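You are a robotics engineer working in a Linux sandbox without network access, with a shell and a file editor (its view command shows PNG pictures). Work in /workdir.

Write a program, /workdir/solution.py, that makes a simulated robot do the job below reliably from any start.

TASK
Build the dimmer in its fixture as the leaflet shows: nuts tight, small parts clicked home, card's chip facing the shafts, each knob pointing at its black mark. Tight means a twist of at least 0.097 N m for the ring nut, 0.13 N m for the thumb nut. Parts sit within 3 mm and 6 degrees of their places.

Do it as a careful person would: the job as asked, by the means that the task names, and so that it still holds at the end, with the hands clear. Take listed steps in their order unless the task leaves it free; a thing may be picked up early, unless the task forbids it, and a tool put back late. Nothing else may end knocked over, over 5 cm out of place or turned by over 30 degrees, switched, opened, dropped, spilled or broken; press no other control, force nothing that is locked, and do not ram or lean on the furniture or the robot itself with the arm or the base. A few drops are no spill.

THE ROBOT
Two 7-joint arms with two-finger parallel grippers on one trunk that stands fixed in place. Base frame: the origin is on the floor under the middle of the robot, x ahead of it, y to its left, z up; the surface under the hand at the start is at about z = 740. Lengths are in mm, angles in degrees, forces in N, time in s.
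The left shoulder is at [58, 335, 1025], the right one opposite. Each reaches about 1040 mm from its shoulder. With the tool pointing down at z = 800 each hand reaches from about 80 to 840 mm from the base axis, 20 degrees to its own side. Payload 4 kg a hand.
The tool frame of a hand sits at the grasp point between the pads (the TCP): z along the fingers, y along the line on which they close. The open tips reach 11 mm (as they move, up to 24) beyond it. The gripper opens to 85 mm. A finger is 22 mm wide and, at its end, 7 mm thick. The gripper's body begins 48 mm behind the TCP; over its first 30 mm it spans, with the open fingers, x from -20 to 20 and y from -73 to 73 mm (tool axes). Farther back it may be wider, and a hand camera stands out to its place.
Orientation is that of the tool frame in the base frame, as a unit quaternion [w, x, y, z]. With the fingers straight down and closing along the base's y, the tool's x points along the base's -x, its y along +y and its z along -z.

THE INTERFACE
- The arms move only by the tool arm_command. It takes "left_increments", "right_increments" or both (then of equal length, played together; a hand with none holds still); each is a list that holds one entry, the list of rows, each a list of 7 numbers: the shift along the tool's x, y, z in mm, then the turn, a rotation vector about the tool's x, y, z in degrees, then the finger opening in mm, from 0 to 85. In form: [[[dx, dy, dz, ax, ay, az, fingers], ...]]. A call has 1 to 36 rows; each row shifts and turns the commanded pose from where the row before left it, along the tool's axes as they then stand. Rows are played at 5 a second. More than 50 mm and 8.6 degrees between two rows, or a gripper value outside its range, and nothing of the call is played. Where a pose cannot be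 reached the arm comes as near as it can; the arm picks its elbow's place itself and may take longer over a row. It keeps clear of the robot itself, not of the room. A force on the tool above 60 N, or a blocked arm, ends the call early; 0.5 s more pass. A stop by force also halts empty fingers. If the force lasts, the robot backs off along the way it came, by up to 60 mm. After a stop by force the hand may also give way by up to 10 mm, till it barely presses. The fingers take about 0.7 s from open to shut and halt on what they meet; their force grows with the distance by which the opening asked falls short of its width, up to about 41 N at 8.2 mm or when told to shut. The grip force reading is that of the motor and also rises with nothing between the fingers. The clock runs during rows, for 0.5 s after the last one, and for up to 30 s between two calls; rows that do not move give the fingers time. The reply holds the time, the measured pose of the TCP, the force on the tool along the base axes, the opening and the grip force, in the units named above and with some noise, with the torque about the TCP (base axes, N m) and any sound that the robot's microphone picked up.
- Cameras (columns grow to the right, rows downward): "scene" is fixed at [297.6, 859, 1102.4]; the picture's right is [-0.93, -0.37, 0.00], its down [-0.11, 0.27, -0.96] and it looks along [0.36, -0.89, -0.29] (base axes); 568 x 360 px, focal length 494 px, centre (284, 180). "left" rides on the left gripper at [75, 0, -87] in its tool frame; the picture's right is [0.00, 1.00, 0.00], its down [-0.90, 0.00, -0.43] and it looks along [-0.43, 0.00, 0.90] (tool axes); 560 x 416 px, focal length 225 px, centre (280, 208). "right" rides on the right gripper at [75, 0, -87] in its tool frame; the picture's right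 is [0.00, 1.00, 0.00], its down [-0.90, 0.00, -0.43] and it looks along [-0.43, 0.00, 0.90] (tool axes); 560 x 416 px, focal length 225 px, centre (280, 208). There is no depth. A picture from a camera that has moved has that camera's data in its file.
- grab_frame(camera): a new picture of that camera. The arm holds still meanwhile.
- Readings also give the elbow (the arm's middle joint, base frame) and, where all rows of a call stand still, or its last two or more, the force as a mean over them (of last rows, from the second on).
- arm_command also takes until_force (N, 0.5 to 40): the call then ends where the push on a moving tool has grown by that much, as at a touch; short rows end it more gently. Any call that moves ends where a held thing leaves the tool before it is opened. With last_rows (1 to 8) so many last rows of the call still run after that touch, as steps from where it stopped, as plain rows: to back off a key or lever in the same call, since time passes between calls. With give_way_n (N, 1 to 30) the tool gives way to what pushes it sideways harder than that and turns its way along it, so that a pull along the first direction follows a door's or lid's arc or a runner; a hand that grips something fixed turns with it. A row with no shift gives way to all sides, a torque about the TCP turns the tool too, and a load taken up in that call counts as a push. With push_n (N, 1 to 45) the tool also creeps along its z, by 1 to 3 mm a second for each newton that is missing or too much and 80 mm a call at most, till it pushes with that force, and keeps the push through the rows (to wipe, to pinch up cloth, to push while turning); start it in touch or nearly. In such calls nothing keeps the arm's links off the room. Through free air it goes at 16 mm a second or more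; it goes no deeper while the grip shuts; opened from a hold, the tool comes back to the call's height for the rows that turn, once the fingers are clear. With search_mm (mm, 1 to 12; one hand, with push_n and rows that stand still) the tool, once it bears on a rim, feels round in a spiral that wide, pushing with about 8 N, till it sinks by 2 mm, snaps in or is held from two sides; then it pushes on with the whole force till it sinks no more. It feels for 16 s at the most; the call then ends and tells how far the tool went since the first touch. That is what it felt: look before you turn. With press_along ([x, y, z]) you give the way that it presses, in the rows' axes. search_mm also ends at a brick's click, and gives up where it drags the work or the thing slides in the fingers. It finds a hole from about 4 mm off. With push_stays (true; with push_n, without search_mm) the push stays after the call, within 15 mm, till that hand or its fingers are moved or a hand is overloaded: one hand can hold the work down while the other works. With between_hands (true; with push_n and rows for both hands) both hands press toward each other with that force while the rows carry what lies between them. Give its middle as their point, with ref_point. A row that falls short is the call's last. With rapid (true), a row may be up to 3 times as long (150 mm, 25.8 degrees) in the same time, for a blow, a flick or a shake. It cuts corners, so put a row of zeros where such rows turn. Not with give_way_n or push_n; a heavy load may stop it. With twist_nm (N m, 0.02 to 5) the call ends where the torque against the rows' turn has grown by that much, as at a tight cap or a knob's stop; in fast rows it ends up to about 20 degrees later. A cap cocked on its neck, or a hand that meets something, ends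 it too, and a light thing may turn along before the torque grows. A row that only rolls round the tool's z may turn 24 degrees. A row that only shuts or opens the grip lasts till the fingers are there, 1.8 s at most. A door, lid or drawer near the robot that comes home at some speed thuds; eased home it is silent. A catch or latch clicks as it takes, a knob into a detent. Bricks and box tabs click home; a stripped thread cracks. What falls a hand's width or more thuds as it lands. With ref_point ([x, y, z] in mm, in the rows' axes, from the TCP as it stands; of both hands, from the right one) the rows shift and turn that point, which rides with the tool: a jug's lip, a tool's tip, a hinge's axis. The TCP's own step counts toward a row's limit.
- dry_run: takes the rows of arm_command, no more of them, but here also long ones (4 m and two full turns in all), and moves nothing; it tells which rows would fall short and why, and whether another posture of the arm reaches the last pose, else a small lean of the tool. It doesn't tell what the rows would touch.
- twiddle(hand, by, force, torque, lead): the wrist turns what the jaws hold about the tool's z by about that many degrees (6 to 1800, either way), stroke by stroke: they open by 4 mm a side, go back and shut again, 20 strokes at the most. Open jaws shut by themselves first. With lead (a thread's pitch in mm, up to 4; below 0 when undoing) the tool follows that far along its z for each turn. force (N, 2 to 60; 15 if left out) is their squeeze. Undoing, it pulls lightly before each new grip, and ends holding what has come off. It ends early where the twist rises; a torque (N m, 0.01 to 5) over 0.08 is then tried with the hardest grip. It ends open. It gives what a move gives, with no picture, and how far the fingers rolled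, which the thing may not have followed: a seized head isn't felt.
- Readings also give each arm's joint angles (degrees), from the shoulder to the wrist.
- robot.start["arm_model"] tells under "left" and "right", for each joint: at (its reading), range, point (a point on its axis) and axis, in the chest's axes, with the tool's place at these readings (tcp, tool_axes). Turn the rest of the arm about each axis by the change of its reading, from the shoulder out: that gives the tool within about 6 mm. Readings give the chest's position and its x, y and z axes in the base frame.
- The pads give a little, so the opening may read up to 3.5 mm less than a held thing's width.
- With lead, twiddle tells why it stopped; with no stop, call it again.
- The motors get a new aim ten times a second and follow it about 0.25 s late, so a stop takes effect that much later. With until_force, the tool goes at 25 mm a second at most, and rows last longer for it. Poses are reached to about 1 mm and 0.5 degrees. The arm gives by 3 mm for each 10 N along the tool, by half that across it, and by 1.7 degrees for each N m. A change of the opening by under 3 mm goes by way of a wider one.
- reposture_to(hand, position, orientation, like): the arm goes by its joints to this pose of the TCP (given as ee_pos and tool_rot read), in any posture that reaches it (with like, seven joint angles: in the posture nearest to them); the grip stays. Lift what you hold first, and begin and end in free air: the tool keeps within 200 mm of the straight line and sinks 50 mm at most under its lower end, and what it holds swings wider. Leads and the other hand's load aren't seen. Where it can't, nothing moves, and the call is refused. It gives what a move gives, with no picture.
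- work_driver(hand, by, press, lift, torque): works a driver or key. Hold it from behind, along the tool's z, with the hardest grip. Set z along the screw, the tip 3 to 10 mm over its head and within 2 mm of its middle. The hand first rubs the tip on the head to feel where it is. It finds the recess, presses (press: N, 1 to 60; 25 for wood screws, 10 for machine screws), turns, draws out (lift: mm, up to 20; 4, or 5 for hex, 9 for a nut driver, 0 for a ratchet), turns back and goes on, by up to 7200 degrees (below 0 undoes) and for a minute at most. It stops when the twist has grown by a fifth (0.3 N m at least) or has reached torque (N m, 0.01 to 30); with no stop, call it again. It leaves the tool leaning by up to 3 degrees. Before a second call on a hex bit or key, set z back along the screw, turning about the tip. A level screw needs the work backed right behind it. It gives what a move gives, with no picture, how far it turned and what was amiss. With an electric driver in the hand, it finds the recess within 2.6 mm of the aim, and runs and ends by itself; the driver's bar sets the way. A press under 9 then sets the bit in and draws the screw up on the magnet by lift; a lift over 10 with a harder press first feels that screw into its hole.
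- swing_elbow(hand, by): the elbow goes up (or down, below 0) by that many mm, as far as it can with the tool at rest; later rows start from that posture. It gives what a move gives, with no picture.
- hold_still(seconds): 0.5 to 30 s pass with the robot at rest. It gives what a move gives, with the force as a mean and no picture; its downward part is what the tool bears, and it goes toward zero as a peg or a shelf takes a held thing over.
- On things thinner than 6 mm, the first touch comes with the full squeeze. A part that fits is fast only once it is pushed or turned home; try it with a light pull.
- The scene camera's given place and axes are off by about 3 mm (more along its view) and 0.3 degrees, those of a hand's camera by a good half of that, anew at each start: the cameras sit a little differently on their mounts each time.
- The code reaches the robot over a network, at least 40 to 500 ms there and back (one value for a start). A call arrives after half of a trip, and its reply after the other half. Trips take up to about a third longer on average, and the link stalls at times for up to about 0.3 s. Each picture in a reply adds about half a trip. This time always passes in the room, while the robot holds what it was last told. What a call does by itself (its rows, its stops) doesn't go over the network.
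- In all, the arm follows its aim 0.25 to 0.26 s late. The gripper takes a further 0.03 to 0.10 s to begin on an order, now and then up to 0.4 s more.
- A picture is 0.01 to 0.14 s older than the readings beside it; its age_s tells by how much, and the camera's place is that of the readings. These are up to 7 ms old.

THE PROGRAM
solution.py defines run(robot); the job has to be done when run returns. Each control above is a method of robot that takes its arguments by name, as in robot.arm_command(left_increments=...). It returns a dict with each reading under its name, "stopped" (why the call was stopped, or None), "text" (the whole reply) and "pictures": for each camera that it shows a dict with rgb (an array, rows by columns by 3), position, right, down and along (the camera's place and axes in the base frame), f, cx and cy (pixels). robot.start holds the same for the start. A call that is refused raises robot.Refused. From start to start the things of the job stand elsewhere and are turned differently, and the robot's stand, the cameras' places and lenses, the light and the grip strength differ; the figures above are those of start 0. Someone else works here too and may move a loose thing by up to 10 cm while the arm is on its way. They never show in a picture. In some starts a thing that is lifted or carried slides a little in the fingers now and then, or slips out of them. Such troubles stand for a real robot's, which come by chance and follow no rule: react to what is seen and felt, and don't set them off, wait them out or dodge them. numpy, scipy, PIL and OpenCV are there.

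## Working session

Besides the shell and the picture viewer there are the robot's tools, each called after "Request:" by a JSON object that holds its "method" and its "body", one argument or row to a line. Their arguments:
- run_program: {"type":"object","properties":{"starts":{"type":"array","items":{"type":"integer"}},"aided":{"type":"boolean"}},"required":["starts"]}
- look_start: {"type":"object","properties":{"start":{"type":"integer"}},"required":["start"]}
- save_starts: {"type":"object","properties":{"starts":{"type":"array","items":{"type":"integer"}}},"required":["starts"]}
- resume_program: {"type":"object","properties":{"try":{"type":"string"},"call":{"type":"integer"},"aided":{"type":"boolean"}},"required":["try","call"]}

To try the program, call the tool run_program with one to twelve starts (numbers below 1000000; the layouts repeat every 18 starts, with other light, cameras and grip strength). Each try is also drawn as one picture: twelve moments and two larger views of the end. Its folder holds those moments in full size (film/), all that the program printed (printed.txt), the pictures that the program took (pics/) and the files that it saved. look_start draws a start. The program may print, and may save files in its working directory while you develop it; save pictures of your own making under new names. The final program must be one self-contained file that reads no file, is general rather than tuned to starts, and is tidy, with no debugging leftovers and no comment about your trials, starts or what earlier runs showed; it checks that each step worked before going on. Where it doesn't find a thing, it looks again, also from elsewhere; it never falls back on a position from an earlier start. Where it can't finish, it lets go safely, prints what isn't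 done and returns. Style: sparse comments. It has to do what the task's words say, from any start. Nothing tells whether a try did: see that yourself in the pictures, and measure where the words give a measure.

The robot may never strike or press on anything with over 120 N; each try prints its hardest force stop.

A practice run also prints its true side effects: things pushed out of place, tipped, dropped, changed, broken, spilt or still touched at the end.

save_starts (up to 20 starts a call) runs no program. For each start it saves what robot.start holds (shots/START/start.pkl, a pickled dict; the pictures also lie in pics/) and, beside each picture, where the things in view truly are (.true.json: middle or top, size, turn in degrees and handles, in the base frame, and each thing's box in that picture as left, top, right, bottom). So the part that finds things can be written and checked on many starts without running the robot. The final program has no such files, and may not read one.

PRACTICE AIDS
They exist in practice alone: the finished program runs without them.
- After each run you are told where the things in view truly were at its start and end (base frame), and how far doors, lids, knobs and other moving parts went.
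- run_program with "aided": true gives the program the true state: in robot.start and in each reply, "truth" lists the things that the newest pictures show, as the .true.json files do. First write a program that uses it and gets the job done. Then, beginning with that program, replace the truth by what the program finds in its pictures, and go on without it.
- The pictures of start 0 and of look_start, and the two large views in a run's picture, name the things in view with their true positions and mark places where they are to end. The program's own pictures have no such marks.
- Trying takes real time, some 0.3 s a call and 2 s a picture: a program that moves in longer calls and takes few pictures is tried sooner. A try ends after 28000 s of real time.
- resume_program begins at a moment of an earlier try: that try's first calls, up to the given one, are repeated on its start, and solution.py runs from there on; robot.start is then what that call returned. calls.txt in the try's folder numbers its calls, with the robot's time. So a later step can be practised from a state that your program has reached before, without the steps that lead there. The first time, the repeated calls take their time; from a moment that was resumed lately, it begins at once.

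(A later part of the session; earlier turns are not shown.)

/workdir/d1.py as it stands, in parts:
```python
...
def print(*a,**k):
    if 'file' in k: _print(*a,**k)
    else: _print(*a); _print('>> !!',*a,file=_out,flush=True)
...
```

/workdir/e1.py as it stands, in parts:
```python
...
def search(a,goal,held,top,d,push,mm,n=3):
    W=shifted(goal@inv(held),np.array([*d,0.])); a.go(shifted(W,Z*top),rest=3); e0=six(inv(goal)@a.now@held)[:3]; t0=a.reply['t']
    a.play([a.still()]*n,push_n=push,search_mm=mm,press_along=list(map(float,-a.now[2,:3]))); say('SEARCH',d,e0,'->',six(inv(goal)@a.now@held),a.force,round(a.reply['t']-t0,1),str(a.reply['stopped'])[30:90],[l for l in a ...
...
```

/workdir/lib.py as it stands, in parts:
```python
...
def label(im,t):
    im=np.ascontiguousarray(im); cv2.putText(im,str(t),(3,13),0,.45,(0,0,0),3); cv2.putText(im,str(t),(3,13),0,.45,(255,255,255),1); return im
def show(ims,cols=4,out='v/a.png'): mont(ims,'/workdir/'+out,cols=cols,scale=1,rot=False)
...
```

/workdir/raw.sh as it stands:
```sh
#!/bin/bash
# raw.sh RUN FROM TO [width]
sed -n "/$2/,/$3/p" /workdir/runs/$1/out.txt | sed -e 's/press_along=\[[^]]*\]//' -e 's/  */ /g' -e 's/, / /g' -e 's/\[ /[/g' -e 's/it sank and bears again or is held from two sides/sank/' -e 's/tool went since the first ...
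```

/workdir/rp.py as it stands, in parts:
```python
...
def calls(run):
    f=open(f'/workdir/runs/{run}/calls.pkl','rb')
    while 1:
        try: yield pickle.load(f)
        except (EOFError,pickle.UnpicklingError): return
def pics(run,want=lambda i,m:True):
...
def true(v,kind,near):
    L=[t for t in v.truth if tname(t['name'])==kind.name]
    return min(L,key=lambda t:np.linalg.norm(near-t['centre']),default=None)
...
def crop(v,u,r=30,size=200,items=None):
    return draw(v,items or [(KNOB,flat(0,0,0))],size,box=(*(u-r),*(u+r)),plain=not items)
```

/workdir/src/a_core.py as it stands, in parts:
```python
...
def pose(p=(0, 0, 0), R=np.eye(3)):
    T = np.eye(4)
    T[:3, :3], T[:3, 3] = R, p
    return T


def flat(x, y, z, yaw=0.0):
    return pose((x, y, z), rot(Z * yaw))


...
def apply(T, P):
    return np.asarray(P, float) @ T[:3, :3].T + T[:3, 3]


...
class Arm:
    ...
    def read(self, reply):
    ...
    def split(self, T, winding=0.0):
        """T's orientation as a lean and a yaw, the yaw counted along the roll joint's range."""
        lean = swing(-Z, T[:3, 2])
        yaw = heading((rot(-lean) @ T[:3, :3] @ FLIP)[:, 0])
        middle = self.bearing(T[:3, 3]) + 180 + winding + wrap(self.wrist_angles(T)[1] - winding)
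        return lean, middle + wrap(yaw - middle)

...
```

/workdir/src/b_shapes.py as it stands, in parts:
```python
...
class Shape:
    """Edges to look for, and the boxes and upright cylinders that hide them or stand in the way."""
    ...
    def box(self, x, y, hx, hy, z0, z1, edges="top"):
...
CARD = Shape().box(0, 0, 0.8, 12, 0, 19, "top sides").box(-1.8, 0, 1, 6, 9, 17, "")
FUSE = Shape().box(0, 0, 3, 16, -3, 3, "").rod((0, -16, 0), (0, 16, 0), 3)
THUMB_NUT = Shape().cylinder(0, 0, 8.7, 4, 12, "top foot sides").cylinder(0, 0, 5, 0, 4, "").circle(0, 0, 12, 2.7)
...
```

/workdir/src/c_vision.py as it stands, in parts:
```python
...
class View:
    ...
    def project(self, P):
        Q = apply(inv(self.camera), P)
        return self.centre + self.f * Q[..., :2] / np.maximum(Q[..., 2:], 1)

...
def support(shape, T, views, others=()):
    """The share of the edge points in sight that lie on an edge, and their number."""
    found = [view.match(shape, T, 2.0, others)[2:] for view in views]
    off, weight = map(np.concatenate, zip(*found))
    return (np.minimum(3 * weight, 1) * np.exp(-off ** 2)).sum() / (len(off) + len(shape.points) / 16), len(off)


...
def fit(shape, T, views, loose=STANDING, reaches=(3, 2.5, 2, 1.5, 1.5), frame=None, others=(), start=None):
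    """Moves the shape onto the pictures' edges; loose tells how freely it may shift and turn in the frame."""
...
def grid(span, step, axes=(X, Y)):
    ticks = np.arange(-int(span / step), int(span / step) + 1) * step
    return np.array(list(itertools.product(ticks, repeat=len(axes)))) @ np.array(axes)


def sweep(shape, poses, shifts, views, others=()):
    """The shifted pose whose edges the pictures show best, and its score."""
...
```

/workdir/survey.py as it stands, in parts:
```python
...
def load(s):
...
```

```bash
cd /workdir && ./raw.sh 016_start5 '==== board' '==== relay' 140| grep -v "pic[0-9]*$" | sed -n '3,28p'; ./raw.sh 016_start11 '==== ring nut of the red' 'press ring' 140 | grep -v "pic[0-9]*$" | head -22;  ./raw.sh 016_start11 '==== green knob' 'press green' 150 | grep -v "pic[0-9]*$" | head -24
```

```text
 #22 arm l30 r30 t=61.7
>> STOP plan (np.float64(12.894963374413289) 'left' array([-100.5  -179.62 -0.58 0.05 -0.01 -0.08]))
 #25 arm r16 t=73.8 [568.3 -410.0 899.9] F[0.4 -0.5 0.2] w85.3 g0.1
 #26 arm l19 t=78.7 [834.4 212.1 824.5] F[-0.7 -0.5 0.4] w40.4 g0.1
>> hover left board 0.5s [-0.47 0.12 -0. -0.09] s=0.65 TRUE d=[-0.2 0.3 -0.3] yaw=-0 tilt=0
>> take left board [832.19 238.7 739.77] w=16.5 cost=9.3 lean=35 yaw=236 stretch=728
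 #28 arm l4 t=80.7 [836.0 211.0 819.5] F[0.3 0.5 0.2] w25.6 g0.0
 #29 arm l11 uf=5 t=83.5 [835.2 209.5 784.1] F[-0.6 0.0 0.7] w25.6 g0.1
 #30 arm l4 uf=5 t=85.0 [836.2 210.0 784.2] F[0.3 0.0 0.2] w25.6 g0.0
 #31 arm l2 t=86.3 [836.7 208.3 787.1] F[0.6 -1.2 3.3] w7.2 g37.8
>> !! board: the fingers closed to 7.2 mm on the board
 #34 arm l2 t=87.9 [836.2 208.8 785.5] F[-0.4 -1.4 2.6] w12.6 g0.2
 #35 arm l6 t=89.7 [836.1 211.0 813.2] F[-0.7 0.3 -0.2] w12.0 g0.1
>> ==== board t= 89.7 call 37 22:08:40 cpu=13
 #38 arm l36 r36 t=98.2
 #39 arm l5 r5 t=99.8
 #42 arm l30 r30 t=106.8
>> STOP plan (np.float64(13.600919072932987) 'left' array([-100.5  -179.62 -0.58 0.05 -0.01 -0.08]))
 #45 arm r16 t=119.6 [570.1 -410.2 900.1] F[0.3 -0.9 0.6] w85.3 g0.1
 #46 arm l19 t=124.6 [841.2 252.9 824.5] F[0.1 -0.3 0.4] w40.7 g0.2
>> hover left board 0.4s [-0.65 -0.05 -0. 0.11] s=0.72 TRUE d=[-0.2 0.6 -0.3] yaw=0 tilt=0
>> take left board [834.21 239.35 739.77] w=16.5 cost=9.0 lean=30 yaw=237 stretch=726
 #48 arm l4 t=126.5 [841.5 252.1 819.5] F[-0.4 -1.3 -0.2] w26.1 g0.1
 #49 arm l11 uf=5 t=129.3 [840.9 251.1 782.4] F[0.2 0.3 1.1] w26.1 g0.0
 #50 arm l4 uf=5 t=130.7 [840.9 251.1 782.4] F[-0.9 0.3 0.7] w26.1 g0.0
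 #51 arm l2 t=132.1 [840.9 251.1 782.4] F[0.9 -0.4 -0.4] w16.0 g37.8
>> ==== ring nut of the red channel t= 786.4 call 213 22:26:58 cpu=24
 #214 arm r19 t=794.0 [570.9 -359.6 901.0] F[0.3 0.4 0.0] w32.3 g0.1
 #215 arm l20 t=798.8 [561.4 135.9 820.4] F[0.2 -0.2 -0.9] w38.9 g0.1
>> hover left ring nut 0.8s [0.1 0.51 -0. -0. ] s=0.95 TRUE d=[-0.3 -1.1 -0.6] yaw=0 tilt=0
>> take left ring nut [560.25 136.09 740.07] w=14.6 cost=0.0 lean=0 yaw=75 stretch=539
 #217 arm l6 t=801.5 [560.3 136.5 779.5] F[0.6 -0.3 -0.1] w23.5 g0.0
 #218 arm l6 uf=5 t=803.3 [560.8 136.5 766.6] F[0.1 0.1 -0.2] w23.5 g0.1
 #219 arm l2 t=804.7 [560.8 136.5 766.6] F[-0.5 0.8 -0.3] w0.0 g33.2
>> !! ring nut of the red channel: the fingers closed to 0.0 mm on the ring nut
 #222 arm l2 t=806.4 [560.8 136.5 766.6] F[0.2 1.4 -0.1] w6.1 g0.1
 #223 arm l6 t=808.2 [560.4 136.9 795.7] F[-0.4 -0.9 -0.4] w6.1 g0.2
>> ==== ring nut of the red channel t= 808.2 call 225 22:27:26 cpu=28
 #226 arm l29 r29 t=815.0
 #229 arm l30 r30 t=822.0
 #232 arm r16 t=832.7 [570.7 -359.8 899.5] F[0.8 0.9 -1.4] w85.3 g0.0
 #233 arm l22 t=838.1 [572.2 201.6 820.7] F[0.3 -1.3 0.2] w38.8 g0.0
>> hover left ring nut 0.4s [0.16 0.67 -0. 0. ] s=0.95 TRUE d=[-0.3 -0.9 -0.6] yaw=0 tilt=0
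>> take left ring nut [573.2 201.94 740.07] w=14.6 cost=0.0 lean=0 yaw=75 stretch=532
 #235 arm l6 t=840.4 [571.6 202.3 781.1] F[0.0 0.5 0.9] w23.4 g0.2
 #236 arm l6 uf=5 t=842.3 [573.2 202.8 766.4] F[-0.8 -0.8 0.2] w23.4 g0.1
 #237 arm l4 uf=5 t=843.6 [573.2 202.8 766.3] F[0.5 -0.1 -0.3] w23.4 g0.0
 #238 arm l2 t=844.9 [573.2 202.8 766.3] F[-0.3 0.6 0.2] w14.9 g40.7
>> ==== green knob t= 2252.6 call 558 23:06:01 cpu=163
 #559 arm l14 t=2256.5 [753.8 242.1 822.0] F[-0.1 0.4 0.4] w44.3 g0.1
>> hover left green knob 0.3s [-0.52 -0.49 -0. -1.6 ] s=0.82 TRUE d=[0.3 -0.6 -0.1] yaw=1 tilt=0
>> take left green knob [752.66 242.62 740.07] w=20.4 cost=0.0 lean=0 yaw=215 stretch=701
 #561 arm l6 t=2258.7 [752.5 243.3 789.4] F[0.7 -0.6 -0.7] w29.5 g0.1
 #562 arm l7 uf=5 t=2260.7 [752.8 242.6 771.2] F[-0.2 -0.9 0.0] w29.5 g0.0
 #563 arm l2 t=2261.9 [752.8 242.4 771.2] F[0.0 -0.2 0.5] w20.7 g41.3
>> taken 20.7 41.3 TRUE d=[0.2 0.2 -0. ] yaw=0 tilt=1
 #565 arm l3 t=2263.3 [752.6 242.7 783.7] F[1.0 -1.0 0.2] w20.7 g41.1
 #566 arm l25 t=2266.4 [705.8 138.2 855.0] F[0.0 -0.3 0.3] w0.0 g32.9 STOP row 13: the held thing left the tool [meas]
>> !! green knob: the left hand did not get to its place: stopped in row 13 (left hand): the held thing left the tool; the commanded pose is now the m
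>> ==== green knob t= 2266.4 call 570 23:06:24 cpu=164
 #571 arm l29 r29 t=2274.2
 #574 arm l30 r30 t=2281.3
 #577 arm r16 t=2290.4 [571.0 -358.7 901.6] F[-0.2 0.7 -0.2] w85.4 g0.1
 #578 arm l17 t=2294.8 [716.9 257.8 820.0] F[-0.2 0.8 0.3] w44.5 g0.2
>> hover left green knob 0.7s [0.25 -0.24 0. 0.62] s=0.88 TRUE d=[1.1 -1.1 -0.1] yaw=-1 tilt=0
>> take left green knob [716.88 257.17 740.07] w=20.4 cost=0.0 lean=0 yaw=260 stretch=663
 #580 arm l6 t=2297.4 [716.4 257.8 788.6] F[-0.1 0.9 -0.6] w29.4 g0.0
 #581 arm l7 uf=5 t=2299.4 [716.9 258.0 771.2] F[0.6 0.1 -0.1] w29.4 g0.0
 #582 arm l2 t=2300.6 [717.0 258.0 771.3] F[-0.6 -0.8 -0.7] w20.9 g40.8
>> taken 20.9 40.8 TRUE d=[0.1 -0.5 0.1] yaw=-1 tilt=1
 #584 arm l3 t=2302.0 [716.9 259.0 782.6] F[-0.5 -0.7 0.4] w20.9 g40.7
 #585 arm l21 t=2306.9 [681.0 19.7 856.8] F[-0.3 1.3 -0.4] w20.9 g41.0
```

```bash
cd /workdir && cat > tw.py <<'E'
from rp import *
for s in sys.argv[1:]:
    print('---',s); o=''; pos=None
    for name,kw,r in calls(s):
        if name=='twiddle' and isinstance(r,dict):
            h=kw['hand']; p=np.array(r[h+'_ee_pos'])
            if pos is None or np.linalg.norm(p[:2]-pos[:2])>15: o+=f"\n {h[0]} tq{kw.get('torque')}:"
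            pos=p; st=r['stopped'] or ''
            o+=f" {r['fingers rolled']:.0f}{'T' if 'torque asked' in st else '' if not st else '['+st[:70]+']'}"
    print(o[1:])
E
python tw.py 016_start{1,2,5,8,16}; ./raw.sh 016_start1 'press right thumb' 'did not come' 260 | grep -v "uf=5" | head -12
```

```text
--- 016_start1
 l tq0.2: 900 900 557T 272T 448T 272T
 r tq0.2: 900 900 376T 900 452T
 l tq0.15: 900 900 428T 39T 608 470T 604
 l tq0.15: 900 900 367T 29T
 r tq0.15: 900 900 400T 509T 262T 499T 471T
 r tq0.15: 900 900 442T 59T 541T 29T
--- 016_start2
 l tq0.2: 900 900 390T 790 552
 r tq0.2: 900 900 509[it turns too hard, or the strokes slip, at about 0.19 N m] 545T 800
 l tq0.15: 900 900 360T 291T 790 263T 30T
 r tq0.15: 900 900 366T 29T
 r tq0.15: 900 900 452T 272T 30T 498 289T 30T
 r tq0.15: 900 900 401T 39T 39T 40T 302T 39T 482T 272T
--- 016_start5
 l tq0.2: 900 900 366T 17T
 r tq0.2: 900 900 391T 2T
 l tq0.15: 900 900 356T 2T
 l tq0.15: 900 900 356T 2T
 r tq0.15: 900 900 355T 1T
 r tq0.15: 900 900 366T 1T
--- 016_start8
 l tq0.2: 900 900 376T 2T
 r tq0.2: 900 900 391T 2T
 l tq0.15: 900 900 351T 2T
 l tq0.15: 900 900 376T 2T
 l tq0.15: 900 900 365T 2T
 r tq0.15: 900 900 366T 1T
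--- 016_start16
 l tq0.2: 900 900 800 568 800
 r tq0.2: 900 900 443T 39T 278T 595 746T
 r tq0.15: 900 900 515T 400T 801 289T
 r tq0.15: 900 900 410T 261T 453T 39T 509 12T
 r tq0.15: 900 900 375T 498 628T 741 50T
 r tq0.15: 900 900 360T 342T 380T 522T 631
>> press right thumb nut True [0. 0.15 4.49] 3s
 #168 arm l2 t=686.3 [639.4 -109.7 817.8] F[-0.2 -0.9 0.5] w21.7 g0.3
 #169 arm l8 t=688.6 [639.3 -109.2 863.3] F[0.8 0.9 -0.3] w21.7 g0.0
 #170 pic39
>> check [0. 0. 0.] sup 0.32 56 TRUE d=[0.6 200.1 -0.1] yaw=0 tilt=0 
 #171 arm l26 t=694.8 [518.1 392.0 901.5] F[-0.7 0.1 0.0] w21.7 g0.1
 #172 arm r19 t=699.6 [640.1 -108.7 857.5] F[0.1 0.1 -0.5] w26.7 g0.1
 #174 twi hand=right by=900 lead=0.8 torque=0.2 t=764.3 [639.6 -109.5 816.1] F[0.9 0.3 0.0] w27.8 g0.0 | fingers rolled: 900.0 | strokes: 6
 #178 twi hand=right by=900 lead=0.8 torque=0.2 t=833.8 [639.9 -109.9 813.7] F[-0.7 -0.2 0.3] w27.6 g0.0 | fingers rolled: 900.0 | strokes: 6
 #182 twi hand=right by=900 lead=0.8 torque=0.2 t=876.9 [639.8 -109.8 812.2] F[0.2 -0.1 -0.2] w27.2 g0.0 STOP the twist at the wrist rose to the torque asked for | fingers rolled: 376.0 | strokes: 4 | stopped: the twist at the wrist rose to the torque asked fo
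 #186 twi hand=right by=900 lead=0.8 torque=0.2 t=965.4 [639.7 -109.5 812.7] F[0.5 0.9 -0.6] w27.9 g0.1 | fingers rolled: 900.0 | strokes: 7
 #190 twi hand=right by=900 lead=0.8 torque=0.2 t=1044.0 [640.0 -110.0 814.4] F[0.1 0.4 -0.4] w28.4 g0.1 STOP the twist at the wrist rose to the torque asked for | fingers rolled: 452.0 | strokes: 9 | stopped: the twist at the wrist rose to the torque asked fo
```

```bash
cd /workdir && for s in 015_start0 016_start{1,3,4,5,6,7,8,11}; do echo "-- $s $(grep -h 'take.*fuse' runs/$s/out.txt | grep -o 'lean=[0-9]*')"; grep -B2 -A2 "press fuse" runs/$s/out.txt | grep -v ">>" | sed -e 's/press_along=\[[^]]*\]//' -e 's/  */ /g' -e 's/, / /g' -e 's/STOP.*touch://' -e 's/STOP[^|]*//' -e 's/t=[0-9.]* //' -e 's/ arm//'| tr '\n' ' ' | cut -c1-420; echo; done
cat > t22.py <<'E'
from rp import *
ims=[]
for run in ('016_start1','016_start7','016_start8'):
  for v in pics(run,lambda i,m:m['caller'][-1]=='check' and len(m['built'])==4 or m['caller'][-1]=='insert' and len(m['built'])==4):
    T=v.built[1].pose@flat(13,-30,9)
    u=v.project(T[:3,3]); r=50
    ims+=[label(crop(v,u,r,300),f"{v.i} {v.caller[-1]}")]
    ims+=[crop(v,u,r,300,[tuple(t) for t in v.built[1:]]+[(FUSE,v.built[1].pose@flat(13,-40,9.5))])]
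show(ims,4)
E
python t22.py
```

```text
-- 015_start0 lean=10
 #106 r8 until_force=4 [654.4 -49.4 795.9] F[-2.8 -1.4 -0.5] w31.8 g40.9   #107 r12 push_n=26 [654.6 -49.8 791.4] F[-11.4 -8.0 25.7] w31.8 g41.1 | heard: snap  #108 r2 [654.5 -52.5 791.0] F[-2.4 -4.2 0.9] w36.4 g0.1  #109 r8 [655.2 -47.5 817.1] F[0.1 0.1 0.0] w36.4 g0.1 | heard: pop 

-- 016_start1 lean=10
 #88 r8 until_force=4 [655.4 -49.5 795.5] F[-0.3 1.0 0.3] w32.2 g22.5   #89 r3 push_n=26 search_mm=2.5 [655.4 -50.4 790.5] F[-1.0 -0.9 0.5] w32.2 g22.1  [0.0 -0.9 -4.5] | heard: snap  #90 r2 [655.5 -52.9 790.0] F[-1.6 -3.3 -0.4] w36.4 g0.1  #91 r8 [655.7 -50.6 834.7] F[0.3 0.4 0.0] w37.0 g0.0 | heard: pop 

-- 016_start3 lean=5
 #95 r8 until_force=4 [750.6 -49.8 795.4] F[-0.3 0.6 0.9] w32.1 g24.2   #96 r12 push_n=26 [751.5 -50.1 790.9] F[-12.8 -6.1 24.5] w32.1 g23.6 | heard: snap  #97 r2 [751.2 -52.7 790.4] F[-1.1 -2.9 0.9] w36.5 g0.0  #98 r8 [751.8 -48.4 814.3] F[0.5 -0.6 0.3] w37.2 g0.0 | heard: pop 

-- 016_start4 lean=0
 #90 r8 until_force=4 [703.7 -50.6 794.3] F[-0.1 0.2 0.3] w31.9 g25.9   #91 r12 push_n=26 [703.7 -50.9 790.4] F[-13.9 -6.9 25.8] w31.9 g25.6 | heard: snap  #92 r2 [703.6 -52.7 790.0] F[-2.5 -2.0 -0.5] w36.5 g0.2  #93 r8 [705.7 -50.6 815.3] F[0.0 -0.7 -0.9] w36.7 g0.1 

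-- 016_start5 lean=0
 #128 r8 until_force=4 [702.6 -50.4 794.7] F[-0.1 -0.7 0.6] w31.9 g38.0   #129 r12 push_n=26 [703.1 -50.5 790.4] F[-11.3 -6.4 25.7] w31.9 g37.3 | heard: snap  #130 r2 [702.9 -52.7 790.1] F[-0.6 -2.3 0.7] w36.4 g0.0  #131 r8 [702.2 -50.0 816.7] F[-0.3 -0.9 0.3] w37.1 g0.0 | heard: pop 

-- 016_start6 lean=5
 #93 r7 until_force=4 [702.8 -101.0 794.4] F[0.0 -0.4 -0.1] w31.9 g44.8   #94 r12 push_n=26 [703.1 -101.0 790.6] F[-11.6 -5.1 25.6] w31.9 g44.9 | heard: snap  #95 r2 [702.9 -102.5 790.6] F[-0.9 -2.6 -1.3] w36.4 g0.1  #96 r8 [703.4 -100.2 816.0] F[-0.5 0.1 1.2] w36.8 g0.0 

-- 016_start7 lean=0
 #89 r8 until_force=4 [653.0 -1.0 794.1] F[-1.9 0.2 -0.4] w31.9 g38.7   #90 r12 push_n=26 [653.2 -0.7 790.4] F[-13.4 -6.0 25.4] w31.9 g38.5 | heard: snap  #91 r2 [653.1 -2.8 790.2] F[-0.6 -3.5 0.0] w36.3 g0.0  #92 r8 [655.0 -1.4 817.2] F[0.0 -0.2 0.4] w36.8 g0.0 | heard: pop 

-- 016_start8 lean=5
 #96 r7 until_force=4 [656.3 1.4 797.8] F[1.0 0.3 1.2] w31.9 g33.9   #97 r3 push_n=26 search_mm=2.5 [653.3 -2.8 792.3] F[0.1 -0.2 0.4] w31.9 g34.2  [-3.0 -4.0 -5.2] | heard: snap  #98 r2 [653.6 -3.6 791.5] F[-0.2 -2.6 -0.1] w36.8 g0.0  #99 r8 [653.7 -2.5 836.4] F[-0.1 -0.5 0.4] w36.8 g0.0 

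-- 016_start11 lean=5
 #108 r8 until_force=4 [702.6 -0.0 795.2] F[-0.7 0.0 0.9] w31.8 g41.0   #109 r3 push_n=26 search_mm=2.5 [701.5 -0.8 790.8] F[-0.7 -0.1 0.2] w31.8 g40.4  [-0.9 -0.6 -4.1] | heard: snap  #110 r2 [701.6 -3.0 789.9] F[-1.9 -2.2 1.1] w36.4 g0.2  #111 r8 [701.9 -0.5 835.7] F[0.3 0.3 0.7] w36.8 g0.0 | heard: pop 
```

View /workdir/v/a.png

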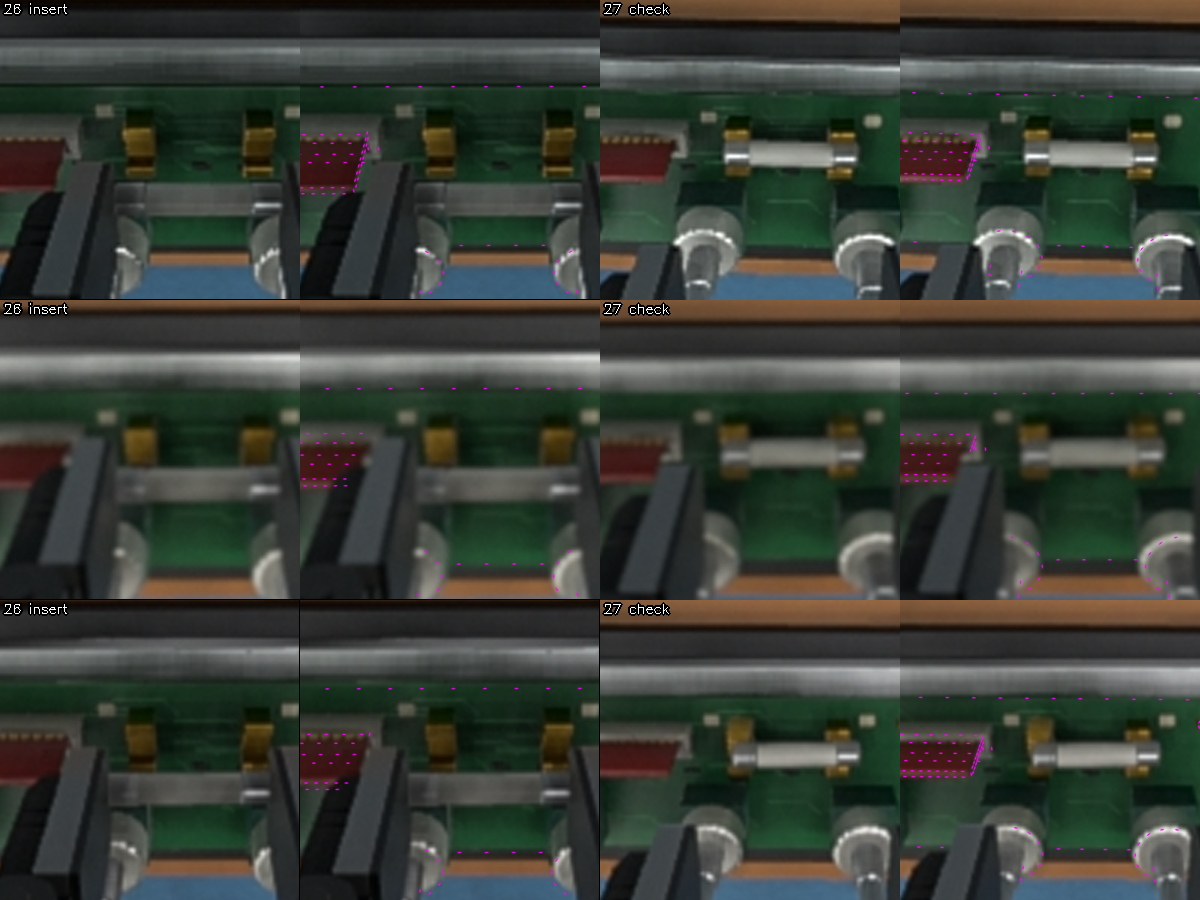

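```bash
cd /workdir && grep -h -A6 ">> take .* lens" runs/016*/out.txt | grep -E ">> take|>> taken|!!" | sed -e 's/TRUE//' -e 's/  */ /g' | awk '/>> take /{match($0,/lean=[0-9]+/); l=substr($0,RSTART,RLENGTH); next} {print l, $0}' | grep -v "lean=0" | cut -c1-90 | sort | head -30
cat > t22.py <<'E'
from rp import *
ims=[]
for v in pics('016_start5',lambda i,m:i in (12,13,20,21,22)):
    print(v.i,v.caller,[(t['centre'],t['yaw'],t['tilt']) for t in v.truth if 'board' in t['name']])
    t=true(v,board_kind,v.tool[:3,3])
    if t is None or v.meta['arm']!='left': continue
    T=flat(t['centre'][0],t['centre'][1],740,t['yaw']+90)
    u=v.project(apply(v.tool,Z*20)) if v.i in (13,21) else v.project(apply(T,(-10,0,20))); r=75
    ims+=[label(crop(v,u,r,400),f"{v.i} {v.caller[-1]}")]
show(ims,3)
E
python t22.py
```

```text
lean=10 >> taken 11.7 37.7 d=[-0. -0.2 0.5] yaw=0 tilt=0
lean=25 >> !! blue lens: the fingers closed to 0.0 mm on the blue lens
lean=25 >> !! blue lens: the fingers closed to 0.1 mm on the blue lens
lean=25 >> !! red lens: the fingers closed to 0.0 mm on the red lens
lean=25 >> !! red lens: the fingers closed to 0.0 mm on the red lens
lean=25 >> !! red lens: the fingers closed to 0.0 mm on the red lens
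lean=25 >> !! red lens: the fingers closed to 0.4 mm on the red lens
lean=25 >> !! yellow lens: the fingers closed to 0.0 mm on the yellow lens
lean=30 >> !! blue lens: the fingers closed to 0.1 mm on the blue lens
lean=30 >> !! blue lens: the fingers closed to 0.1 mm on the blue lens
lean=30 >> !! yellow lens: the fingers closed to 0.0 mm on the yellow lens
lean=30 >> !! yellow lens: the fingers closed to 0.0 mm on the yellow lens
lean=35 >> !! blue lens: the fingers closed to 0.0 mm on the blue lens
lean=35 >> !! red lens: the fingers closed to 0.0 mm on the red lens
lean=35 >> !! red lens: the fingers closed to 0.1 mm on the red lens
lean=35 >> !! yellow lens: the fingers closed to 0.0 mm on the yellow lens
lean=35 >> !! yellow lens: the fingers closed to 0.0 mm on the yellow lens
lean=40 >> !! yellow lens: the fingers closed to 0.1 mm on the yellow lens
lean=5 >> taken 11.9 41.2 d=[ 0.7 -1.8 0. ] yaw=0 tilt=2
lean=5 >> taken 12.0 21.3 d=[-0.1 -1.2 0.2] yaw=0 tilt=1
12 ['do', 'fetch', 'look_closely'] [([832.0, 239.0, 764.0], 86.0, 0)]
13 ['<module>', 'run', '_run'] [([834.0, 239.0, 764.0], 87.0, 0)]
20 ['do', 'fetch', 'survey'] [([834.0, 240.0, 764.0], 87.0, 0)]
21 ['do', 'fetch', 'look_closely'] [([834.0, 240.0, 764.0], 87.0, 0)]
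22 ['fetch', 'take', '_after_take'] [([835.0, 239.0, 764.0], 86.0, 0)]
```

View /workdir/v/a.png

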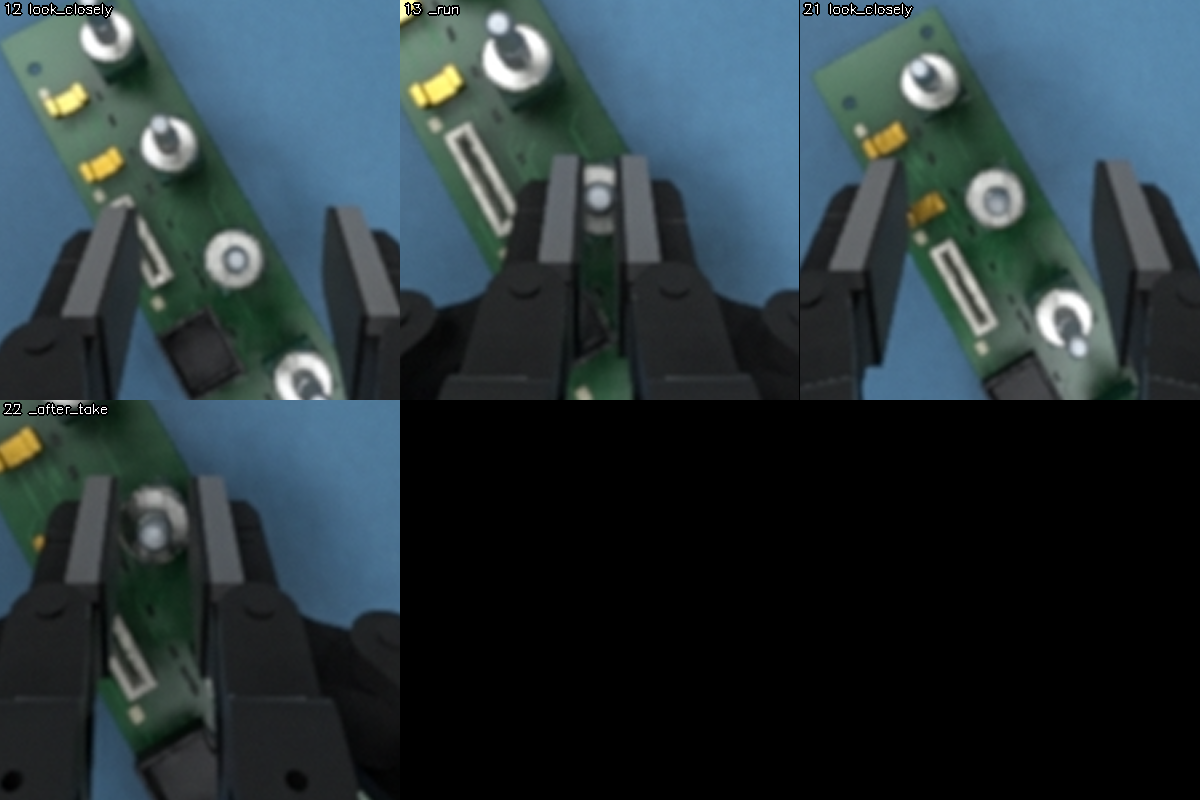

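```bash
cd /workdir && cat > sl.py <<'E'
import re,sys,glob,numpy as np
def tr(l):
    m=re.search(r'TRUE d=\[(.*?)\] yaw=(\S+) tilt=(\S+)',l)
    return m and (np.array(m[1].split(),float),float(m[2]),float(m[3]))
for f in sorted(glob.glob(f'/workdir/runs/{sys.argv[1]}*/out.txt')):
    s=f.split('/')[-2][9:]; a=None
    for l in open(f):
        if l.startswith('>> take '): name=' '.join(l.split('[')[0].split()[2:]); lean=re.search(r'lean=\d+',l)[0]; a=None
        if l.startswith('>> taken'): a=tr(l); g=l.split()[3]
        if l.startswith('>> inhand') and a and tr(l):
            b=tr(l); d=b[0]-a[0]
            if np.abs(d).max()<30 and (abs(d[2])>1.5 or np.abs(d).max()>2.2 or b[2]-a[2]>3 or abs((b[1]-a[1]+90)%180-90)>3): print(s,name,lean,g,d.round(1),a[1:],b[1:],l.split('sup')[0][10:].replace('  ',' '),l.split('sup')[1].split('TRUE')[0])
            a=None
E
python sl.py 016; grep -h -A60 ">> take .* knob" runs/016_start{2,5,9,11}/out.txt | grep -E "^>> (take |taken|inhand|press|check)" | sed -e 's/  */ /g' | grep -B4 -E "check.*yaw=-?[4-9]" | cut -c1-170
```

```text
10 right cover lean=10 39.1 [ 0.4  0.9 -6.9] (-0.0, 0.0) (1.0, 0.0) [ 0.45 0.01 -0.07] [ 0.05 -0.48 0.28]   0.19 196  
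11 left blue knob lean=0 41.1 [-0.5  0.5  0.4] (0.0, 0.0) (5.0, 0.0) [ 0. 0. -0.] [0.01 0.01 4.86]   0.53 40  
2 left yellow knob lean=0 21.2 [2.4 1.7 0.4] (-0.0, 0.0) (-10.0, 0.0) [-0. -0. 0.] [ 0.02 -0.01 -9.49]   0.50 47  
2 left blue knob lean=5 20.7 [2.3 1.1 0.3] (1.0, 2.0) (-0.0, 2.0) [-0. 0. -0.] [ 0.02 -0.  -0.28]   0.51 47  
5 left red knob lean=0 37.9 [ 1.  -0.7  0.7] (-1.0, 1.0) (-7.0, 1.0) [0. 0. 0.] [ 0.01 0.  -5.88]   0.48 39  
5 left yellow knob lean=0 37.9 [ 1.2 -0.3  0.4] (-0.0, 2.0) (-9.0, 2.0) [0. 0. 0.] [-0.03 0.01 -8.92]   0.52 48  
6 right cover lean=0 44.6 [-0.5 -0.8 -4.1] (-0.0, 0.0) (-0.0, 0.0) [-1.  0.  -0.01] [-0.  -2.42 -0.18]   0.47 178  
8 left red knob lean=0 34.0 [1.4 2.4 1.4] (-1.0, 1.0) (0.0, 1.0) [ 0. 0. -0.] [-0.01 -0.  0.82]   0.69 39  
9 left red knob lean=0 35.2 [-0.3  2.4 -0.3] (0.0, 0.0) (3.0, 0.0) [ 0. -0. 0.] [0.  0.  2.23]   0.33 47  
9 left green knob lean=0 34.6 [-0.5  0.9  1. ] (-0.0, 0.0) (-4.0, 0.0) [0. 0. 0.] [ 0.01 0.  -2.88]   0.56 39  
>> inhand [0. 0. 0.] [-0.01 -0. 2.74] sup 0.68 47 TRUE d=[0.5 0.5 1.1] yaw=-7 tilt=2
>> press yellow knob False [-1.66 -1.16 -2.39] 5s
>> inhand [-0. 0. 0.] [0. 0.01 2.47] sup 0.51 47 TRUE d=[0.5 0.1 1.7] yaw=-4 tilt=6
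>> press yellow knob True [-1.36 -1.4 -2.59] 7s
>> check [ 0. 0. -0.] sup 0.47 60 TRUE d=[-1.2 -1.5 -0.7] yaw=-4 tilt=0 (np.float64(130.63855679410992), np.float32(0.73876417))
--
>> take left red knob [723.67 231.84 739.77] w=20.4 cost=0.0 lean=0 yaw=126 stretch=673
>> taken 20.2 37.9 TRUE d=[-0.4 0.6 0.3] yaw=-1 tilt=1
>> inhand [0. 0. 0.] [ 0.01 0. -5.88] sup 0.48 39 TRUE d=[ 0.6 -0.1 1. ] yaw=-7 tilt=1
>> press red knob True [ 0.5 -0.36 -0.74] 5s
>> check [0. 0. 0.] sup 0.47 60 TRUE d=[ 0.7 0.3 -0.1] yaw=-6 tilt=0 (np.float64(129.95123483566195), np.float32(0.73812133))
>> take left yellow knob [687.04 334.81 739.77] w=20.4 cost=0.0 lean=0 yaw=117 stretch=629
>> taken 20.7 37.9 TRUE d=[-0.4 -0.3 0.4] yaw=-0 tilt=2
>> inhand [0. 0. 0.] [-0.03 0.01 -8.92] sup 0.52 48 TRUE d=[ 0.8 -0.6 0.8] yaw=-9 tilt=2
>> press yellow knob True [ 0.09 -0.02 -0.67] 3s
>> check [0. 0. 0.] sup 0.57 60 TRUE d=[ 0.7 0.3 -0.1] yaw=-9 tilt=0 (np.float64(127.36421017511958), np.float32(0.73743224))
--
>> take left green knob [570.25 245.55 739.61] w=20.4 cost=0.0 lean=0 yaw=115 stretch=520
>> taken 20.3 34.6 TRUE d=[ 0.6 -0.6 0.2] yaw=-0 tilt=0
>> inhand [0. 0. 0.] [ 0.01 0. -2.88] sup 0.56 39 TRUE d=[0.1 0.3 1.2] yaw=-4 tilt=0
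>> press green knob True [-0.96 -0.22 -0.38] 5s
>> check [ 0. 0. -0.] sup 0.54 60 TRUE d=[-0.7 0.2 0.4] yaw=-4 tilt=0 (np.float64(131.0694039771341), np.float32(0.73997855))
--
>> take left blue knob [624.57 283.16 740.07] w=20.4 cost=0.0 lean=0 yaw=90 stretch=569
>> taken 20.3 41.1 TRUE d=[ 0.5 -0.3 -0.1] yaw=0 tilt=0
>> inhand [ 0. 0. -0.] [0.01 0.01 4.86] sup 0.53 40 TRUE d=[-0. 0.2 0.3] yaw=5 tilt=0
>> press blue knob True [-0.27 -0.3 -0.34] 5s
>> check [-0. -0. 0.] sup 0.65 60 TRUE d=[-0.5 -0.5 -0.3] yaw=5 tilt=0 (np.float64(140.48443073502648), np.float32(0.57014227))
```

```bash
cd /workdir && python - <<'E'
def sub(p,a,b):
    s=open(p).read(); assert s.count(a)==1,(p,a,s.count(a)); open(p,'w').write(s.replace(a,b))
sub('src/b_shapes.py','FUSE = Shape().box(0, 0, 3, 16, -3, 3, "")','FUSE = Shape().box(0, 0, 2.2, 16, -2.2, 2.2, "")')
E
cat > t28.py <<'E'
from rp import *
import collections
R=collections.defaultdict(list)
def meas(v):
    k,T=v.load.kind,v.load.pose
    sh=grid(5,0.5,(v.tool[:3,0],))
    U,s=sweep(k.shape,[T],sh,[v]); frame=pose(T[:3,3],v.tool[:3,:3])
    U=fit(k.shape,U,[v],(5,0,0,0,0,0),(1.5,1.5),frame=frame)
    V=fit(k.shape,T,[v],(2,0,0,0,0,0),(3,2.5,2,1.5,1.5),frame=frame)
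    return (U[:3,3]-T[:3,3])@v.tool[:3,0],(V[:3,3]-T[:3,3])@v.tool[:3,0],support(k.shape,T,[v])[0]
for s in (1,2,3,4,5,6,7,8,9,10,11,16):
    a=None
    for v in pics(f'016_start{s}',lambda i,m:m['load'] and m['caller'][-1] in('_after_take','insert')):
        if v.load.kind.shape.radius>50: continue
        if v.caller[-1]=='_after_take': a=meas(v)
        elif a: R[v.load.kind.name.replace('red ','').replace('yellow ','').replace('green ','').replace('blue ','')].append((s,v.i,*a,*meas(v))); a=None
for k,L in R.items():
    L=np.array(L); print(k,len(L)); print('  take sweep',L[:,2].round(1)); print('  ins  sweep',L[:,5].round(1)); print('  ins  fit  ',L[:,6].round(1))
E
python t28.py; ./raw.sh 016_start8 '==== fuse' 'press fuse' 150
```

```text
relay 12
  take sweep [ 0.1 -1.1  0.1 -0.3  0.8 -0.1  0.3  0.2 -0.7 -0.7  0.3  1.2]
  ins  sweep [-0.1 -1.   0.4 -0.3 -0.1 -0.1  0.3  0.3 -0.5 -0.2 -0.4  0.8]
  ins  fit   [-0.1 -1.   0.7 -0.3 -0.1 -0.1  0.3  0.3 -0.5 -0.2 -0.4  0.8]
card 11
  take sweep [-3.9 -3.8 -4.2  0.9 -3.3  0.1 -2.3 -4.8 -2.5 -3.  -5.7]
  ins  sweep [-0.7  3.8  4.9  0.9 -0.5 -0.1  4.8  7.6  0.6 -0.5 -0.6]
  ins  fit   [-0.7  0.5  0.1  0.9 -0.5 -0.1  0.3 -0.9  0.6 -0.5 -0.6]
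fuse 8
  take sweep [ 0.6 -1.  -0.2  0.8  0.2 -0.3  1.1 -3.7]
  ins  sweep [ 0.8 -0.9 -0.2  0.6  0.  -0.4  1.   0.3]
  ins  fit   [ 0.8 -0.9 -0.2  0.6 -0.  -0.4  1.   0.3]
thumb nut 16
  take sweep [ 0.  -0.   0.7 -0.4 -0.9 -0.   0.4  0.1  0.6  0.2  0.7 -0.2  0.1  0.5 -0.1 -0.8]
  ins  sweep [ 0.  -0.   0.3 -0.3 -0.9  0.2  0.3 -0.   0.6  0.1  0.5 -0.3 -0.1  0.6 -0.1 -0.8]
  ins  fit   [ 0.  -0.   0.4 -0.3 -0.9  0.2  0.3 -0.   0.6  0.1  0.5 -0.3 -0.1  0.5 -0.1 -0.8]
ring nut 32
  take sweep [-0.4 -0.8 -0.4 -0.1  0.4 -0.1 -0.2 -0.9 -0.2 -0.8 -0.3 -0.2  0.3 -0.  -0.2 -0.4  0.2 -0.3 -0.1 -0.1 -0.  -0.2  0.2  0.5 -0.4 -0.3  0.1 -0.1 -0.5 -0.1 -0.2
 -0.3]
  ins  sweep [-0.4 -0.9 -0.3 -0.3  0.5 -0.2 -0.2 -0.8 -0.2 -0.8 -0.4 -0.1  0.3 -0.  -0.3 -0.4  0.1 -0.4 -0.  -0.1 -0.  -0.2  0.1  0.5 -0.3 -0.2 -0.7 -0.  -0.5 -0.3 -0.2
 -0.4]
  ins  fit   [-0.4 -0.9 -0.3 -0.3  0.5 -0.2 -0.2 -0.8 -0.2 -0.8 -0.4 -0.2  0.3 -0.  -0.3 -0.4  0.1 -0.4 -0.  -0.1 -0.  -0.2  0.1  0.5 -0.3 -0.2 -0.7 -0.  -0.5 -0.3 -0.2
 -0.4]
lens 23
  take sweep [-0.1  0.4 -0.7 -0.9  0.4 -0.4 -0.6 -0.1 -0.  -0.1 -0.2  2.7  5.9  0.5 -0.2 -0.7 -0.3  0.3  0.3  1.  -0.6 -0.6 -0.7]
  ins  sweep [-0.2  0.  -0.7 -1.   0.4 -0.4 -1.8  0.1  0.1  0.  -0.3  0.2 -0.   0.6 -0.1 -0.7 -0.2  0.2  0.5  0.4 -0.9 -0.5 -0.7]
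  ins  fit   [-0.1  0.2 -0.7 -1.   0.5 -0.3  0.3  0.1  0.1  0.1 -0.2  0.2  0.4  0.5 -0.1 -0.3 -0.2  1.1  0.5  0.4 -0.9 -0.4 -0.7]
knob 32
  take sweep [-0.8 -0.5 -0.6 -0.7 -0.7  0.5 -0.9  0.3 -0.4 -0.3  0.  -0.5 -0.1  0.8 -0.2  0.4 -0.1 -1.2 -0.  -0.7 -1.6 -1.  -0.3  0.4 -0.  -0.7 -1.3 -0.4 -0.7 -0.3 -0.2
 -1. ]
  ins  sweep [-0.8 -0.5 -0.5 -0.7 -0.8  0.7 -0.5  0.5 -0.3 -0.3  0.  -0.4 -0.1  0.5 -0.4  0.5  0.1 -1.  -0.  -0.5 -1.6 -0.9 -0.   0.1 -0.3 -0.5 -1.1 -0.4 -0.6 -0.3 -0.3
 -1.1]
  ins  fit   [-0.7 -0.5 -0.5 -0.7 -0.8  0.7 -0.5  0.5 -0.3 -0.2  0.  -0.3 -0.1  0.5 -0.4  0.5  0.1 -1.  -0.  -0.5 -1.6 -0.9  0.   0.1 -0.2 -0.4 -1.1 -0.4 -0.6 -0.3 -0.3
 -1.1]
>> ==== fuse t= 199.5 call 80 22:11:44 cpu=13
 #81 arm r20 t=205.2 [664.8 -273.0 818.4] F[-0.1 0.2 -0.2] w56.8 g0.1
 #82 pic24
>> hover right fuse 0.4s [0.6 0.08 -0. 0.34] s=1.00 TRUE d=[-0.8 -1. -0.1] yaw=0 tilt=9
>> take right fuse [664.8 -273.96 755.11] w=32 cost=1.0 lean=5 yaw=180 stretch=638
 #83 arm r6 t=208.3 [667.2 -273.6 786.8] F[0.4 0.3 -0.1] w40.9 g0.1
 #84 arm r5 uf=5 t=210.3 [666.8 -274.3 777.6] F[-0.7 -0.3 0.1] w40.9 g0.0
 #85 arm r4 uf=5 t=212.0 [666.9 -274.3 777.8] F[-0.1 -0.4 -0.8] w40.9 g0.1
 #86 arm r2 t=213.7 [666.9 -274.4 777.8] F[-0.8 0.2 0.1] w31.9 g34.0
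 #87 pic25
>> taken 31.9 34.0 TRUE d=[0.8 -1. -0.3] yaw=-0 tilt=9
 #88 arm r3 t=215.9 [665.7 -274.4 790.5] F[-0.1 -1.2 0.3] w31.9 g33.8
 #89 arm r16 t=220.1 [655.3 -0.8 844.7] F[-0.9 -0.3 -0.1] w31.9 g33.3
 #90 arm r11 uf=5 t=223.2 [651.2 3.5 807.5] F[1.4 -0.3 -0.3] w31.9 g33.8
 #91 arm r4 uf=5 t=225.0 [654.5 1.7 805.4] F[-0.3 0.0 0.8] w31.9 g33.7
 #92 pic26
>> inhand [-0. 0. -0.] [-0. -0. 0.] sup 0.00 0 TRUE d=[0.5 -1.2 0.1] yaw=-1 tilt=9
 #93 arm r5 t=227.5 [654.8 1.8 800.9] F[-0.9 0.7 0.6] w31.9 g33.3
 #94 arm r4 t=229.2 [654.8 1.9 800.8] F[0.1 -0.7 0.4] w31.9 g33.9
 #95 arm r4 t=230.9 [654.9 2.0 799.8] F[-0.6 -0.1 1.3] w31.9 g33.7
 #96 arm r7 uf=4 t=232.9 [656.3 1.4 797.8] F[1.0 0.3 1.2] w31.9 g33.9 STOP row 5: force [line]
 #97 arm r3 push_n=26 search_mm=2.5 t=238.8 [653.3 -2.8 792.3] F[0.1 -0.2 0.4] w31.9 g34.2 STOP row 3: sank [meas] | the right  [-3.0 -4.0 -5.2] | hea
>> press fuse True [-1.14 -4.27 0.49] 8s
```

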